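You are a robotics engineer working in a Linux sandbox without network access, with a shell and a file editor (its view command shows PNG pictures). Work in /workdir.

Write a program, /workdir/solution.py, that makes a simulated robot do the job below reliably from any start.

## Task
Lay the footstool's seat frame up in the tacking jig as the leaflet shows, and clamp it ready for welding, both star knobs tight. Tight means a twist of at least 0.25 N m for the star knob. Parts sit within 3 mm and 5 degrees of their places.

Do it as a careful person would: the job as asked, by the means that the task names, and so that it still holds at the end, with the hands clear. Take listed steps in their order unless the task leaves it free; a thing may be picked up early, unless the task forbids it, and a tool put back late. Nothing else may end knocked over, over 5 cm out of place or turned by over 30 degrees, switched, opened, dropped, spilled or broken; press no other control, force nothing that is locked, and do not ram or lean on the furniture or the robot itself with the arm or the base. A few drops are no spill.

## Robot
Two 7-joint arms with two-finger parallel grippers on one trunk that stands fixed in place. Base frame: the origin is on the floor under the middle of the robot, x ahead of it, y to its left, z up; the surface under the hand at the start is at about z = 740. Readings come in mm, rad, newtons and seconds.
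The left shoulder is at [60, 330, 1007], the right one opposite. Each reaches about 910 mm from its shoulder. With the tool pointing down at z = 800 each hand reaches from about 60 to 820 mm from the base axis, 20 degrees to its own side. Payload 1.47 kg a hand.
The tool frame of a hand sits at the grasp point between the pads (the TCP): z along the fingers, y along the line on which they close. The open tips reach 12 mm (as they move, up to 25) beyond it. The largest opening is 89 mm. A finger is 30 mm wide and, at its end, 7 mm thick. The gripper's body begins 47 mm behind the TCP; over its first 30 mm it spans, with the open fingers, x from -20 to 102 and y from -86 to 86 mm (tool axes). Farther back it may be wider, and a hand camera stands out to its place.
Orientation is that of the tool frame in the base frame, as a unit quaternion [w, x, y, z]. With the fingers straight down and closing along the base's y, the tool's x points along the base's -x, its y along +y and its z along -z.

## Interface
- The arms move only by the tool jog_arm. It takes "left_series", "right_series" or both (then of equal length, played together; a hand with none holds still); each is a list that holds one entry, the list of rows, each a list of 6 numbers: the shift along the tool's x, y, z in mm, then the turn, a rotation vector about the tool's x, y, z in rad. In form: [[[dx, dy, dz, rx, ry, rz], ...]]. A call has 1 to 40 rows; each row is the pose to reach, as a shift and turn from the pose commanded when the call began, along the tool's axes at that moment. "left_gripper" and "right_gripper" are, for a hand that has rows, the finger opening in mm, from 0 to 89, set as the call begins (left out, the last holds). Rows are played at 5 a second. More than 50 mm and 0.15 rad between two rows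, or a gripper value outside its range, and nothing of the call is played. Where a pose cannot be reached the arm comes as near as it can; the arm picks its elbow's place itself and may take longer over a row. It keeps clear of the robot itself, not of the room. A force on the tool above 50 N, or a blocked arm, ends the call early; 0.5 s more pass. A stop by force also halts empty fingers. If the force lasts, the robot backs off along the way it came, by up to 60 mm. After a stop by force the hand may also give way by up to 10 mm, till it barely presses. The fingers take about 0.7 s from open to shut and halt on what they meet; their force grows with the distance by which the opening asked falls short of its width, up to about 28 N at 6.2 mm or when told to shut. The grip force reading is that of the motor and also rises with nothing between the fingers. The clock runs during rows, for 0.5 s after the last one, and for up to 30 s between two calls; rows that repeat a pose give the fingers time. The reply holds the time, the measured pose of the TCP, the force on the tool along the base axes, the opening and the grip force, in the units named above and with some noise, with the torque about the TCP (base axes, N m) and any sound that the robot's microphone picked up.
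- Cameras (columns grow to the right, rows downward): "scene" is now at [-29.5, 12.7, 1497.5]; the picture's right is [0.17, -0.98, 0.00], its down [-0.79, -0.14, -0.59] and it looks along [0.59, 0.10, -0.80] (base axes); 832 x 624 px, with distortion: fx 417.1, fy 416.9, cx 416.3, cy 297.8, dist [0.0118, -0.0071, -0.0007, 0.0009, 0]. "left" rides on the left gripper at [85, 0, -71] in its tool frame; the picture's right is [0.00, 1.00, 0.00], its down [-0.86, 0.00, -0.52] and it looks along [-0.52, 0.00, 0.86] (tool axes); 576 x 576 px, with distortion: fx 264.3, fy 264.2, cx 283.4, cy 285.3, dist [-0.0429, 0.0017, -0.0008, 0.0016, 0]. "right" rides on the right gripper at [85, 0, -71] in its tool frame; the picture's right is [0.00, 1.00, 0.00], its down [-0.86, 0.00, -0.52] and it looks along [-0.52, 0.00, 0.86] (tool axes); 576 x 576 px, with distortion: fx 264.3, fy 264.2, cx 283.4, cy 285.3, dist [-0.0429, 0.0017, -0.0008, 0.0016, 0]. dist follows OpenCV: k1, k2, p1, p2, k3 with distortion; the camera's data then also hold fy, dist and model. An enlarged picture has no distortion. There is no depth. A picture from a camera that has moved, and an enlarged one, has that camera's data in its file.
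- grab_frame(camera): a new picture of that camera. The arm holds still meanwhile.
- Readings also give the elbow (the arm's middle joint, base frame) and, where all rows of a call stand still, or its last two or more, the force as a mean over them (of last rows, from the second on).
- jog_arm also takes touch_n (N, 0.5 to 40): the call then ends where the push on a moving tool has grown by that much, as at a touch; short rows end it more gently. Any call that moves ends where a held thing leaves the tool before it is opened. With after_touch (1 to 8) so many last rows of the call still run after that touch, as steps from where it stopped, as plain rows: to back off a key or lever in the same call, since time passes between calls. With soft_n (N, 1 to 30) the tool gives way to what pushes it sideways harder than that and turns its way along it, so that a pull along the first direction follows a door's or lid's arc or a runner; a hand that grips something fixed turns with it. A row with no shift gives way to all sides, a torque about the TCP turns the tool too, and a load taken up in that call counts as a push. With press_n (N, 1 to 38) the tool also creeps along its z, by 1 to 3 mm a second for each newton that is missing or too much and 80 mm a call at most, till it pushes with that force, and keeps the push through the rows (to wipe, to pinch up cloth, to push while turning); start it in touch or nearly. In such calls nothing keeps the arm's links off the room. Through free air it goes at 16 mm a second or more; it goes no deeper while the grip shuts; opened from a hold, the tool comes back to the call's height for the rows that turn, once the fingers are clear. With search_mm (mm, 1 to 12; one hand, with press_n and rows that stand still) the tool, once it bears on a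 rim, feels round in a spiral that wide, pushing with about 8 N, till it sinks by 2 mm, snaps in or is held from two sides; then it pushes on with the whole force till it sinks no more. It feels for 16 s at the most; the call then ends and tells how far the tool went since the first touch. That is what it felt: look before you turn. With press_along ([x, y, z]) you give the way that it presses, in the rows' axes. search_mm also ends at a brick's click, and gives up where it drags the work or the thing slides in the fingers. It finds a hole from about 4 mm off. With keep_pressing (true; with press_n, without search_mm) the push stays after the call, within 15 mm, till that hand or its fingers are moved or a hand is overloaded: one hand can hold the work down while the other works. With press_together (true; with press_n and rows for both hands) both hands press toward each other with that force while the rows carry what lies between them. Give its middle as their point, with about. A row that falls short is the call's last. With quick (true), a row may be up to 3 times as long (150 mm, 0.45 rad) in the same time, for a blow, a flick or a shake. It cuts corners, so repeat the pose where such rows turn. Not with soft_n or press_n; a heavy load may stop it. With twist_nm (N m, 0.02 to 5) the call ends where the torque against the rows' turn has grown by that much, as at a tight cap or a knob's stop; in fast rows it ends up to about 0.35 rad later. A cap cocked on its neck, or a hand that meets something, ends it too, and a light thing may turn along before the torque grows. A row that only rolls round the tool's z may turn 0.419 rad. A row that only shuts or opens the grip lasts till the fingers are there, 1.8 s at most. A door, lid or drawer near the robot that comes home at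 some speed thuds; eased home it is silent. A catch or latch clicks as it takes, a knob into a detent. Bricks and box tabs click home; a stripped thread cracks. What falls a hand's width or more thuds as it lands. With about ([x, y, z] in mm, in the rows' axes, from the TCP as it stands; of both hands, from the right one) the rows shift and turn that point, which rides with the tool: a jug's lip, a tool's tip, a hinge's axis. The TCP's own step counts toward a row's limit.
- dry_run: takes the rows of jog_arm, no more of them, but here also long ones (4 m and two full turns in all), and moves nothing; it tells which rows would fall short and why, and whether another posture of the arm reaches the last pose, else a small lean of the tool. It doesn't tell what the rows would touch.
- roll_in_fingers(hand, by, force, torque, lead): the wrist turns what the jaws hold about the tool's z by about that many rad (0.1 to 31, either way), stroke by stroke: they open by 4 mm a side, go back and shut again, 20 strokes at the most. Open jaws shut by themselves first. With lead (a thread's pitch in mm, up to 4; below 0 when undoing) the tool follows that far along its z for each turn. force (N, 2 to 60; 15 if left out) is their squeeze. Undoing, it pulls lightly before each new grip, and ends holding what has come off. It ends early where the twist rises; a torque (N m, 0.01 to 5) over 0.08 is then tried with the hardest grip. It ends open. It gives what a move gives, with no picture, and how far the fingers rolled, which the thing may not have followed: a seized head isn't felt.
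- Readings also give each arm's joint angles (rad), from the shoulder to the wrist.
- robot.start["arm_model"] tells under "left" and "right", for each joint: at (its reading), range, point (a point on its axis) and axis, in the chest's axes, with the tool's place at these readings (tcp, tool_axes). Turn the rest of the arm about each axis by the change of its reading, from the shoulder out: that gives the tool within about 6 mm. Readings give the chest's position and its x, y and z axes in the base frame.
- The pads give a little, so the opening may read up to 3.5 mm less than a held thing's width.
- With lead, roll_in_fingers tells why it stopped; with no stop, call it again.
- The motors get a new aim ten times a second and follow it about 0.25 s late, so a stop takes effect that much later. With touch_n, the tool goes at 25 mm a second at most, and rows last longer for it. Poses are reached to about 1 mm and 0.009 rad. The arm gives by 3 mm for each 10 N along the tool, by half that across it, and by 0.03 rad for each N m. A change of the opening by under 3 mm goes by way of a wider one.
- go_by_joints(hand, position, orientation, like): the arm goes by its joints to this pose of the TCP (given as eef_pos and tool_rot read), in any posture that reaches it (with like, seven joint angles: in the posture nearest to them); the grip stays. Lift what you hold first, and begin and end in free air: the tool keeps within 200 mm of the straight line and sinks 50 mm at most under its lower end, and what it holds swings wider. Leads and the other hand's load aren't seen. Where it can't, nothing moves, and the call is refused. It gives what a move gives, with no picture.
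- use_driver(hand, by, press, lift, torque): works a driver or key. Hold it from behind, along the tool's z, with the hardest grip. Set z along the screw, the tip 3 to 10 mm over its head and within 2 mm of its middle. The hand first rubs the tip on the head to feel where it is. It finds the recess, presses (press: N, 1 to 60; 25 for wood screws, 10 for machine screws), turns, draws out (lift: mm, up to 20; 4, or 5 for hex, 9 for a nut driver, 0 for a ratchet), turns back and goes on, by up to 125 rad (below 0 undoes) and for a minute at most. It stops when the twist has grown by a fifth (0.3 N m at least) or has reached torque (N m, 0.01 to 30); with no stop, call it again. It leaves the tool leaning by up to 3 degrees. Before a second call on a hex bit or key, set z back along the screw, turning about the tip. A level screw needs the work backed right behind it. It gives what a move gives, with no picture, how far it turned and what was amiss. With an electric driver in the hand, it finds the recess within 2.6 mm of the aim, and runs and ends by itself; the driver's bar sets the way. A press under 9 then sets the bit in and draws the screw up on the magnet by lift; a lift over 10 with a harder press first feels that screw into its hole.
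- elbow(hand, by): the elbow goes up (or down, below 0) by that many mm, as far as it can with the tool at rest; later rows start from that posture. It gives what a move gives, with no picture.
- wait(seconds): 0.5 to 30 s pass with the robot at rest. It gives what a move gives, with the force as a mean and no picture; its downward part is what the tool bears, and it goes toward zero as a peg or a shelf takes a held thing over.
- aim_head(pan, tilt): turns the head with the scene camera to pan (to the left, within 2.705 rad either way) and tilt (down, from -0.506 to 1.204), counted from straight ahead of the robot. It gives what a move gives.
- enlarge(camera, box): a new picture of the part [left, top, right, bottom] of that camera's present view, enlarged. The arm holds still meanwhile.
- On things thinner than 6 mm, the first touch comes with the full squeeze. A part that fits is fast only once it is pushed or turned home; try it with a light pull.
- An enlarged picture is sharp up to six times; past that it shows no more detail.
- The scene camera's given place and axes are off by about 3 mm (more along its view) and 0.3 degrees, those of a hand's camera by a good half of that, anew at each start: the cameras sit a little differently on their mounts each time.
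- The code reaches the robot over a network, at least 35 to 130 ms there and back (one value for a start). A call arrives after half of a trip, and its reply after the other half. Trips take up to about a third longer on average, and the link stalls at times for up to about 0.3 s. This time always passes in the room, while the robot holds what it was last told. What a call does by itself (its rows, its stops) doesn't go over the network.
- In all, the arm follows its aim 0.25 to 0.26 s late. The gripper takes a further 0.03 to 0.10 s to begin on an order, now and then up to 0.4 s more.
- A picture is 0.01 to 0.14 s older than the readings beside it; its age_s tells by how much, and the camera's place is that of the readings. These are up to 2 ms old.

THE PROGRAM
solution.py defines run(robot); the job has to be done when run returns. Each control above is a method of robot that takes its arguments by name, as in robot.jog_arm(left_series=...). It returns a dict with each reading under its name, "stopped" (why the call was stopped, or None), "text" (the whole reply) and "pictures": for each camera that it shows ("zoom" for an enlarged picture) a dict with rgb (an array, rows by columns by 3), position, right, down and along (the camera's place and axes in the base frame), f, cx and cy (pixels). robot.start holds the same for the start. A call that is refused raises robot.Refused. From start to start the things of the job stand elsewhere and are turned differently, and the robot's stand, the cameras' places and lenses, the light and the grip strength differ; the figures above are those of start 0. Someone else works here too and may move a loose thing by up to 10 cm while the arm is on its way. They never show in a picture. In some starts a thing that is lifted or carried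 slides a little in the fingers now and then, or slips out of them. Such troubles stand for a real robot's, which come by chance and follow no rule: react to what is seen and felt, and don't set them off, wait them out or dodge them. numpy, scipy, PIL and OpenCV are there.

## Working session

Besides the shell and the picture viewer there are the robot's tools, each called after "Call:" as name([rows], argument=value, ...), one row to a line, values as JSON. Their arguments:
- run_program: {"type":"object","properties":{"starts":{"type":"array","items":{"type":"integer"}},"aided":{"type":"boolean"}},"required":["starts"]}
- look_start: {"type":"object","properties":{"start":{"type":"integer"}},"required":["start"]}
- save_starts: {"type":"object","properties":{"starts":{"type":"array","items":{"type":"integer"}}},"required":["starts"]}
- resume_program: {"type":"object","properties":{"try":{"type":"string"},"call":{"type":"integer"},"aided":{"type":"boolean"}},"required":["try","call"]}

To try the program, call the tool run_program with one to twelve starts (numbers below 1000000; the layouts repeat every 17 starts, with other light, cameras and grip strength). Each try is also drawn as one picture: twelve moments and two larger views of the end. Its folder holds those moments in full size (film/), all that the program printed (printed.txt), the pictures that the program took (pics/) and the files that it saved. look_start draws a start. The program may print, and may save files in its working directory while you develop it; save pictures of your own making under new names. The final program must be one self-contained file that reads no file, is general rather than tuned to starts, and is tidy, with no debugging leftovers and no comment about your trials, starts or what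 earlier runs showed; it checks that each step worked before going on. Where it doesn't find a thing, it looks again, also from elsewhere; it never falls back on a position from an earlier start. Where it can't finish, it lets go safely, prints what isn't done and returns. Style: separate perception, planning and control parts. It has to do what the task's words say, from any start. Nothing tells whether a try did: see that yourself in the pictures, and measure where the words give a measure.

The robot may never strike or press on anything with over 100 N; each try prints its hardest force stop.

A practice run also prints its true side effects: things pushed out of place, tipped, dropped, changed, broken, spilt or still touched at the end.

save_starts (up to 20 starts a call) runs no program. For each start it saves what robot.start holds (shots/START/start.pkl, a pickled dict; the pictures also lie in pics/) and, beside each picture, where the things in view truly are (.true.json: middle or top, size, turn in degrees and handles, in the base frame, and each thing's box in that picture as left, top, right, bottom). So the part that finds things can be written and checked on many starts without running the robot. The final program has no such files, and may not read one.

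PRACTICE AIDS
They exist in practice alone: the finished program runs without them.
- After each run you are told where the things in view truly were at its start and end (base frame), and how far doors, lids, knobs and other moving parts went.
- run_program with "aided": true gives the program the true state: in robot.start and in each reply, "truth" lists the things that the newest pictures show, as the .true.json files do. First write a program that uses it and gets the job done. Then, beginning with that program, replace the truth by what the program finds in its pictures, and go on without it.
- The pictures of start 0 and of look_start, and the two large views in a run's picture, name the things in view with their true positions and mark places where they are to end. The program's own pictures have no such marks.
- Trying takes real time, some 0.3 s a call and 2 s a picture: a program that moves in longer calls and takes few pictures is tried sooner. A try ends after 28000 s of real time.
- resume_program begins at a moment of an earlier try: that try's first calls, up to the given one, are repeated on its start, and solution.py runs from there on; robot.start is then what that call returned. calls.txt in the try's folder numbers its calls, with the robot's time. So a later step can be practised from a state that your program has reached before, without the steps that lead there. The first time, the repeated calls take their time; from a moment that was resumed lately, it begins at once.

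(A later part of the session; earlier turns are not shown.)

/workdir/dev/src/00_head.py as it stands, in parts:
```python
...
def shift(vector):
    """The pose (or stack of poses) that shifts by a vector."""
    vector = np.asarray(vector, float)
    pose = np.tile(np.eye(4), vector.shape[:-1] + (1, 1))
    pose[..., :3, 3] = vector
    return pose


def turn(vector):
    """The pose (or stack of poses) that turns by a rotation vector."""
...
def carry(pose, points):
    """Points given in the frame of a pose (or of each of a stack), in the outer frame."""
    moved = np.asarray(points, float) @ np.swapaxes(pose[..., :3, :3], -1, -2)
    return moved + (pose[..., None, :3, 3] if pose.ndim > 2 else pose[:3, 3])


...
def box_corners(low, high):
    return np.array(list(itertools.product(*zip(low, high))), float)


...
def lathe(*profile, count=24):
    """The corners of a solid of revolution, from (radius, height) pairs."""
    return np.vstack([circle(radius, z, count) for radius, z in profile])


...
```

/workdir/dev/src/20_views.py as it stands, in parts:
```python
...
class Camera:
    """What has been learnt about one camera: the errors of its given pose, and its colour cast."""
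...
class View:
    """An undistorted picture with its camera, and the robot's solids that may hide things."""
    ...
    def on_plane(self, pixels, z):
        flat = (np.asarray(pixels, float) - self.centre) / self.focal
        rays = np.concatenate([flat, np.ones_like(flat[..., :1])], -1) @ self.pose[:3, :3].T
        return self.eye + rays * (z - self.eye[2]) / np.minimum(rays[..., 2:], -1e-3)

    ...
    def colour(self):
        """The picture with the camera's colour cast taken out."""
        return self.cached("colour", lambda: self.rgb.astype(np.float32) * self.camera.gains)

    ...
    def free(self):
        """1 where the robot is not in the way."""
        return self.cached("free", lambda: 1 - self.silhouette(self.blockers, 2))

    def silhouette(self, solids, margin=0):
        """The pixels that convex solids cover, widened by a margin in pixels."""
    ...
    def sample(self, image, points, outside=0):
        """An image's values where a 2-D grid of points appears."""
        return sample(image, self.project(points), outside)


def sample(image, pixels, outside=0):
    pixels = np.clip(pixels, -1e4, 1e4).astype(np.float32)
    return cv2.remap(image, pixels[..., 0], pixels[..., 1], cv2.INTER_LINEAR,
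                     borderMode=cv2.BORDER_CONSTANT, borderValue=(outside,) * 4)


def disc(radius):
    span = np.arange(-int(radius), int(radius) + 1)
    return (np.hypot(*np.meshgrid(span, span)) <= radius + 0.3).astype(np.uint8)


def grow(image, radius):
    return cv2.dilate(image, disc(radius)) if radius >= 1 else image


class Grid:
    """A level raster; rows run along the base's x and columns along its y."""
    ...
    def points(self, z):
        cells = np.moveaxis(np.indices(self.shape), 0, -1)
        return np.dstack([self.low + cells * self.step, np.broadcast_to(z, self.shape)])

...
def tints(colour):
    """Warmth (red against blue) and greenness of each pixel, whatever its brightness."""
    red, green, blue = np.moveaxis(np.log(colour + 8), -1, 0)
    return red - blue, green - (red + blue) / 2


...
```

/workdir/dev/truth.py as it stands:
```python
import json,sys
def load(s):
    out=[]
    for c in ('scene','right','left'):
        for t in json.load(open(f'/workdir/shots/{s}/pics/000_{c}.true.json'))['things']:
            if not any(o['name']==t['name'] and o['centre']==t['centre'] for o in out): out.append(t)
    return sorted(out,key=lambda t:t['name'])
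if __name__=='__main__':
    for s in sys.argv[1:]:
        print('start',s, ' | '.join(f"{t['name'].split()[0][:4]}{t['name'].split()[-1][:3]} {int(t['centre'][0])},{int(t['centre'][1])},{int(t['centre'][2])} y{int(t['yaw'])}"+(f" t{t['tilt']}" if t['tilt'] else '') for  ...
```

```bash
cd /workdir && mkdir -p data && for d in runs/00[789]_start*; do s=${d##*start}; mv $d/survey.pkl data/survey$s.pkl; done; rm -rf runs/00[2-9]_start*/pics; ls data | wc -l
cat > dev/load.py <<'E'
import sys,glob,pickle,types,numpy as np
sys.path.insert(0,'/workdir/dev')
def module():
    m=types.ModuleType('sol'); sys.modules['sol']=m
    for f in sorted(glob.glob('/workdir/dev/src/*.py')):
        exec(compile(open(f).read(),f,'exec'),m.__dict__)
    return m
S=module()
def survey(s):
    d=pickle.load(open(f'/workdir/data/survey{s}.pkl','rb'))
    cams={}
    for n,c in d['cams'].items():
        cams[n]=S.Camera(); cams[n].__dict__.update(c)
    def mk(p):
        v=S.View(p,cams[p['name']],p['tool'],p['blockers']); v.name=p['name']; return v
    return d['jig'],[mk(p) for p in d['wide']],[mk(p) for p in d['close']],mk(d['first'])
E
cat > dev/t6.py <<'E'
from load import *
import cv2
ims=[]
for s in map(int,sys.argv[1:]):
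    jig,wide,close,first=survey(s)
    c=jig[:3,3]
    g=S.Grid(c-(300,560,0),c+(330,560,0),1.25)
    P=g.points(757.)
    st=[]
    for v in wide:
        col=v.sample(v.colour,P); ok=v.sample(v.free,P)>0
        col[~ok]=np.nan; st.append(col)
    st=np.array(st); print(s,np.bincount((~np.isnan(st[...,0])).sum(0).ravel()))
    m=np.nan_to_num(np.nanmedian(st,0))
    ims.append(m[::-1,::-1].clip(0,255).astype(np.uint8))
m=np.vstack([np.hstack(ims[i:i+2]) for i in range(0,len(ims),2)])
cv2.imwrite('/workdir/dev/m.png',m[...,::-1])
E
cd dev && python3 t6.py 0 1 2 3 4 5 2>/dev/null
```

```text
17
0 [     0     63   2703  19402 108354 118278  58375  28897  53640  44469
  18804]
1 [     0     91   3610  21780 104277 117376  60294  28398  51292  48616
  17251]
2 [     0      0   3532  16881 109638 113948  64844  29070  44870  63205
   6997]
3 [     0     64   4883  20204 103718 111263  65976  29317  55940  47255
  14365]
4 [     0    521   7971  35851  92023 110217  64128  27922  65447  43736
   5169]
5 [     0     12   3695  16095 110222 116832  66407  30315  92785  15590
   1032]
```

View /workdir/dev/m.png

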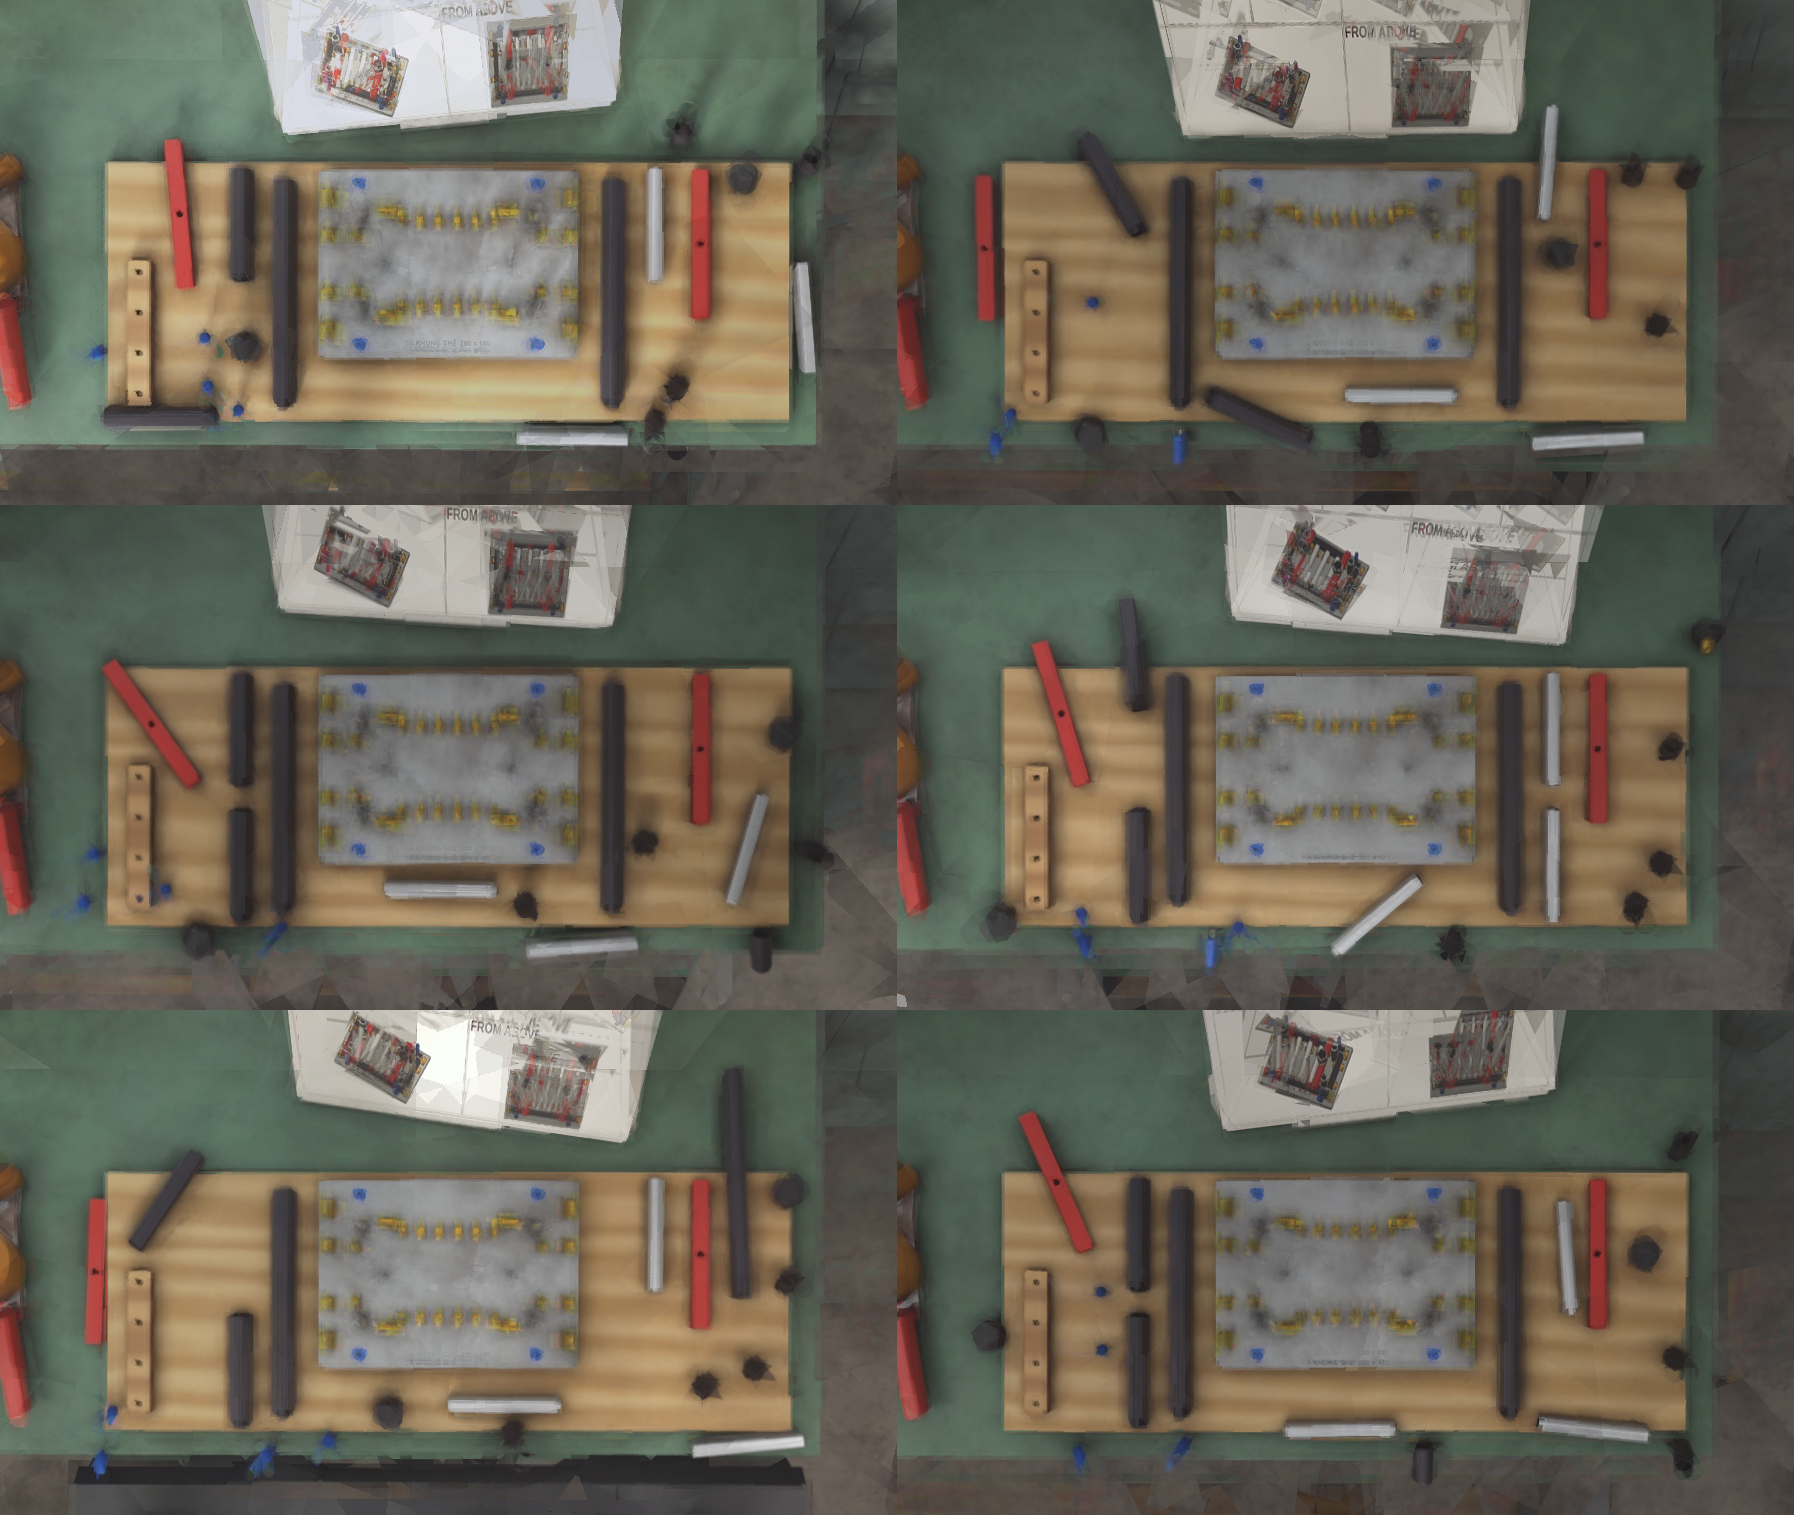

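```bash
cd /workdir/dev && cat > t7.py <<'E'
from load import *
import truth,cv2
from scipy.spatial.transform import Rotation as R
size={'long tube':(280,20,20),'short tube':(139,20,20),'thin tube':(139,15,15),'red clamp bar':(184,20,12)}
acc={}
rng=np.random.default_rng(0)
def add(k,c):
    if len(c): acc.setdefault(k,[]).append(c[rng.integers(len(c),size=min(len(c),150))])
for s in range(17):
    jig,wide,close,first=survey(s)
    T=truth.load(s)
    for v in wide:
        allm=np.zeros(v.free.shape,np.uint8)
        for t in T:
            P=S.shift(t['centre'])@S.turn(np.radians(t['yaw'])*S.Z)
            if t['name'] in size: sol=S.box_corners(-np.array(size[t['name']])/2,np.array(size[t['name']])/2)
            elif t['tilt']>20: continue
            elif 'pin' in t['name']: sol=S.lathe((7,-13),(7,19))
            else: sol=S.lathe((12.5,-21),(12.5,21))
            m=v.silhouette([S.carry(P,sol)]); allm|=m
            m=cv2.erode(m,S.disc(2))&v.free
            add(t['name'],v.colour[m>0])
        ring=(S.grow(allm,9)-S.grow(allm,4))&v.free
        px=np.argwhere(np.ones_like(allm))[:,::-1].reshape(*allm.shape,2)
        q=v.on_plane(px,745.)-jig[:3,3]
        board=(q[...,0]>-190)&(q[...,0]<112)&(abs(q[...,1])<418)&(abs(q[...,1])>175)
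        floor=((q[...,0]<-290)|(q[...,1]<-500))&(q[...,0]>-400)&(q[...,1]>-650)&(q[...,0]<300)
        bench=((q[...,0]>130)&(q[...,0]<250)&(abs(q[...,1])>300)&(abs(q[...,1])<450))|((q[...,0]>-228)&(q[...,0]<-205)&(abs(q[...,1])<450))
        ok=(v.free>0)&(S.grow(allm,4)==0)
        add('board',v.colour[board&ok]);add('board shade',v.colour[board&(ring>0)]);add('bench',v.colour[bench&ok]);add('bench shade',v.colour[bench&(ring>0)]);add('floor',v.colour[floor&ok])
        add('plate',v.colour[(abs(q[...,0])<25)&(abs(q[...,1])<50)&ok])
for k,c in acc.items():
    c=np.vstack(c); w,g=S.tints(c); L=np.log(c+8)
    f=lambda x,n=2:' '.join(f'{a:.{n}f}' for a in np.percentile(x,[2,10,50,90,98]))
    print(f'{k:17s} warm {f(w)} | green {f(g)} | r-g {f(L[:,0]-L[:,1])} | val {f(c.mean(1),0)}')
E
python3 t7.py
```

```text
long tube         warm -0.06 -0.04 0.01 0.16 0.26 | green -0.08 -0.07 -0.05 -0.03 -0.01 | r-g 0.02 0.03 0.06 0.13 0.16 | val 32 37 56 75 89
red clamp bar     warm 0.51 0.69 0.94 1.03 1.09 | green -0.49 -0.47 -0.43 -0.32 -0.22 | r-g 0.48 0.66 0.90 0.99 1.03 | val 37 45 86 109 120
round leg socket  warm -0.03 -0.00 0.06 0.19 0.32 | green -0.09 -0.07 -0.05 -0.02 0.01 | r-g 0.00 0.03 0.08 0.14 0.18 | val 23 27 38 52 66
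thin tube         warm -0.05 -0.04 -0.01 0.15 0.23 | green -0.02 -0.01 -0.00 0.01 0.03 | r-g -0.03 -0.02 -0.00 0.08 0.12 | val 40 81 152 201 222
board             warm 0.35 0.42 0.49 0.56 0.60 | green -0.01 0.03 0.06 0.07 0.08 | r-g 0.11 0.16 0.19 0.22 0.25 | val 56 80 114 149 167
board shade       warm 0.37 0.42 0.47 0.54 0.58 | green 0.00 0.02 0.05 0.07 0.08 | r-g 0.15 0.16 0.19 0.22 0.25 | val 60 72 98 131 153
bench             warm -0.08 -0.07 -0.04 -0.01 0.09 | green 0.06 0.12 0.16 0.18 0.19 | r-g -0.22 -0.21 -0.18 -0.13 0.02 | val 50 67 88 111 125
bench shade       warm -0.08 -0.06 -0.03 0.02 0.35 | green 0.04 0.09 0.14 0.17 0.18 | r-g -0.21 -0.19 -0.15 -0.08 0.13 | val 43 56 77 103 124
floor             warm -0.08 -0.03 0.10 0.16 0.51 | green -0.04 -0.03 -0.01 0.03 0.06 | r-g -0.08 -0.03 0.06 0.09 0.23 | val 35 43 71 96 123
plate             warm -0.03 -0.02 -0.00 0.02 0.04 | green -0.01 -0.01 0.00 0.01 0.01 | r-g -0.02 -0.01 -0.00 0.01 0.03 | val 97 112 134 165 186
blue stop pin     warm -1.08 -1.03 -0.91 -0.69 -0.49 | green -0.18 -0.16 -0.12 -0.06 -0.02 | r-g -0.48 -0.44 -0.34 -0.19 -0.09 | val 51 61 85 119 142
short tube        warm -0.06 -0.04 -0.01 0.15 0.25 | green -0.08 -0.07 -0.05 -0.03 -0.01 | r-g 0.01 0.03 0.05 0.12 0.15 | val 29 35 58 81 100
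```

```bash
cd /workdir/dev && cat > t8.py <<'E'
from load import *
import cv2
st=[]
for s in range(17):
    jig,wide,close,first=survey(s)
    c=jig[:3,3].round()
    g=S.Grid(c-(280,520,0),c+(200,640,0),0.7)
    out=[]
    for z in (740.,750.,762.):
        P=g.points(z); a=[]
        for v in wide[2:]:
            col=v.sample(v.colour,P); ok=v.sample(v.free,P)>0
            col[~ok]=np.nan; a.append(col.astype(np.float16))
        a=np.array(a); out.append(np.nan_to_num(np.nanmean(a.astype(np.float32),0)).astype(np.uint8))
    st.append(out)
m=np.median(np.array(st),0).astype(np.uint8)
np.save('med.npy',m)
im=m[1].copy()
for x in range(-250,200,50): im[int((x+280)/.7),::6]=255
for y in range(-500,640,50): im[::6,int((y+520)/.7)]=255
cv2.imwrite('m.png',im[::-1,::-1,::-1])
w=lambda i:S.tints(m[i].astype(np.float32))
def edges(p,off):
    d=np.abs(np.gradient(p)); k=[i for i in range(3,len(d)-3) if d[i]==d[i-3:i+4].max() and d[i]>0.25*d.max()]
    return [round(i*.7-off,1) for i in k]
print('board x',edges(w(1)[0][:,int(250/.7):int(280/.7)].mean(1),280),'y',edges(w(1)[0][int(340/.7):int(380/.7)].mean(0),520))
print('bench x',edges(w(0)[1][:,int(450/.7):int(600/.7)].mean(1),280),'y',edges(w(0)[1][int(420/.7):int(450/.7)].mean(0),520))
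v=m[2].astype(float).mean(-1)
print('rack x',edges(v[int(90/.7):int(320/.7),int(893/.7):int(898/.7)].mean(1),190),'y',edges(v[int(170/.7):int(190/.7),int(860/.7):int(935/.7)].mean(0),-340))
E
python3 t8.py 2>/dev/null
```

```text
board x [-200.9, -51.8, -48.3, 120.4, 131.6] y [-466.8, -431.1, -335.9, -325.4, -304.4, -275.7, -250.5, -245.6, -225.3, -221.8, -195.2, -190.3, -154.6, -149.7, -123.8, 123.3, 151.3, 194.0, 201.7, 223.4, 227.6, 241.6, 249.3, 267.5, 281.5, 302.5, 317.2, 325.6, 431.3, 443.2]
bench x [-239.4, -206.5, -200.9, -169.4, -128.1, 42.7, 134.4, 196.0] y [-471.0, -281.3]
rack x [4.6] y [371.5, 382.0, 389.0, 399.5]
```

View /workdir/dev/m.png

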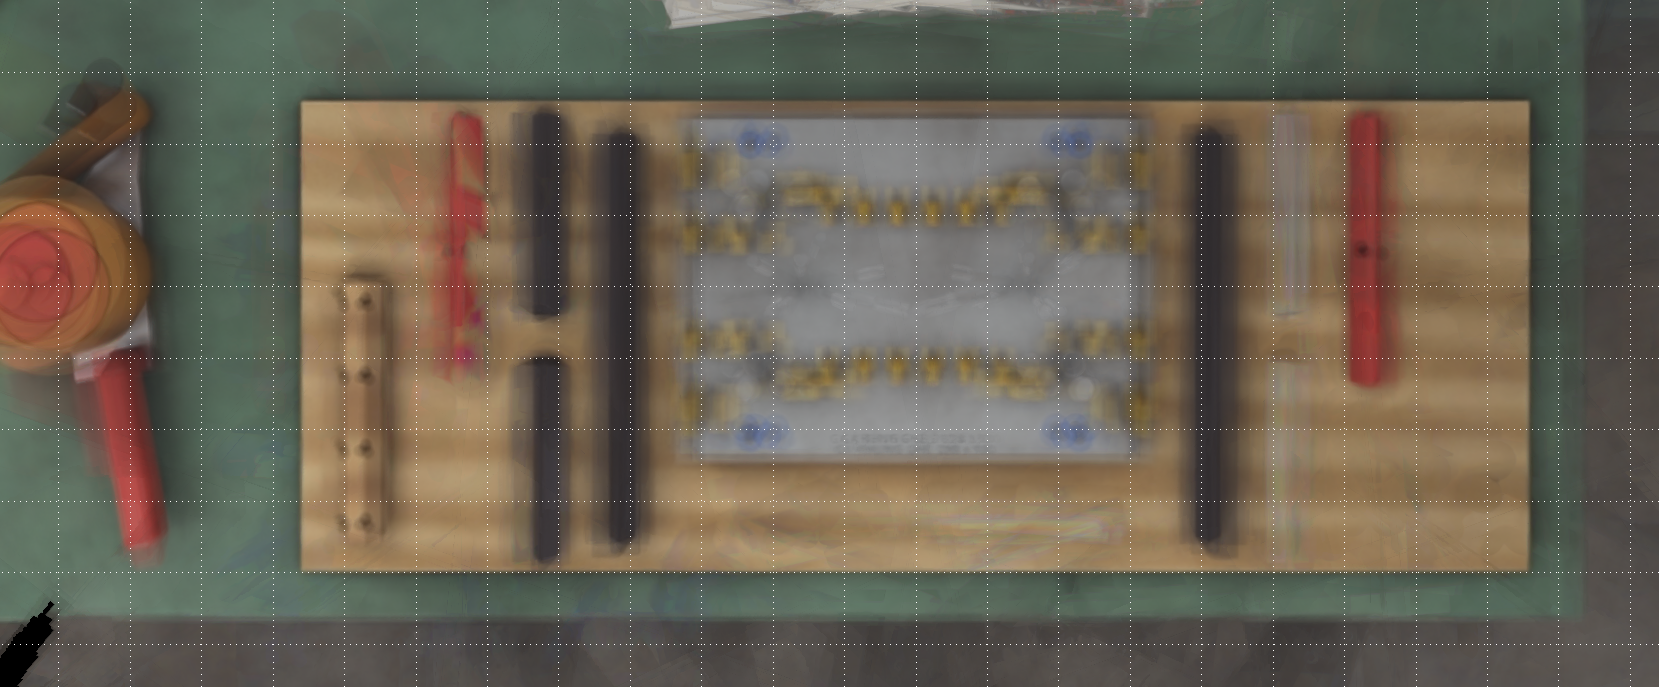

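```bash
cd /workdir/dev && cat > t9.py <<'E'
from load import *
import cv2
ims=[]
data=[survey(s) for s in (1,3,5,12)]
for z in (756.,759.,762.,765.,768.,771.):
    a=[]
    for jig,wide,close,first in data:
        c=jig[:3,3].round()
        g=S.Grid(c+(-200,355,0),c+(30,415,0),0.25)
        for v in wide[1:7]:
            P=g.points(z); ok=v.sample(v.free,P)>0
            if ok.all(): a.append(v.sample(v.colour,P))
    im=np.mean(a,0); im[::40,::8]=255
    ims.append(im[::-1,::-1].astype(np.uint8))
cv2.imwrite('m.png',np.hstack(ims)[...,::-1])
E
python3 t9.py
```

```text
(no output)
```

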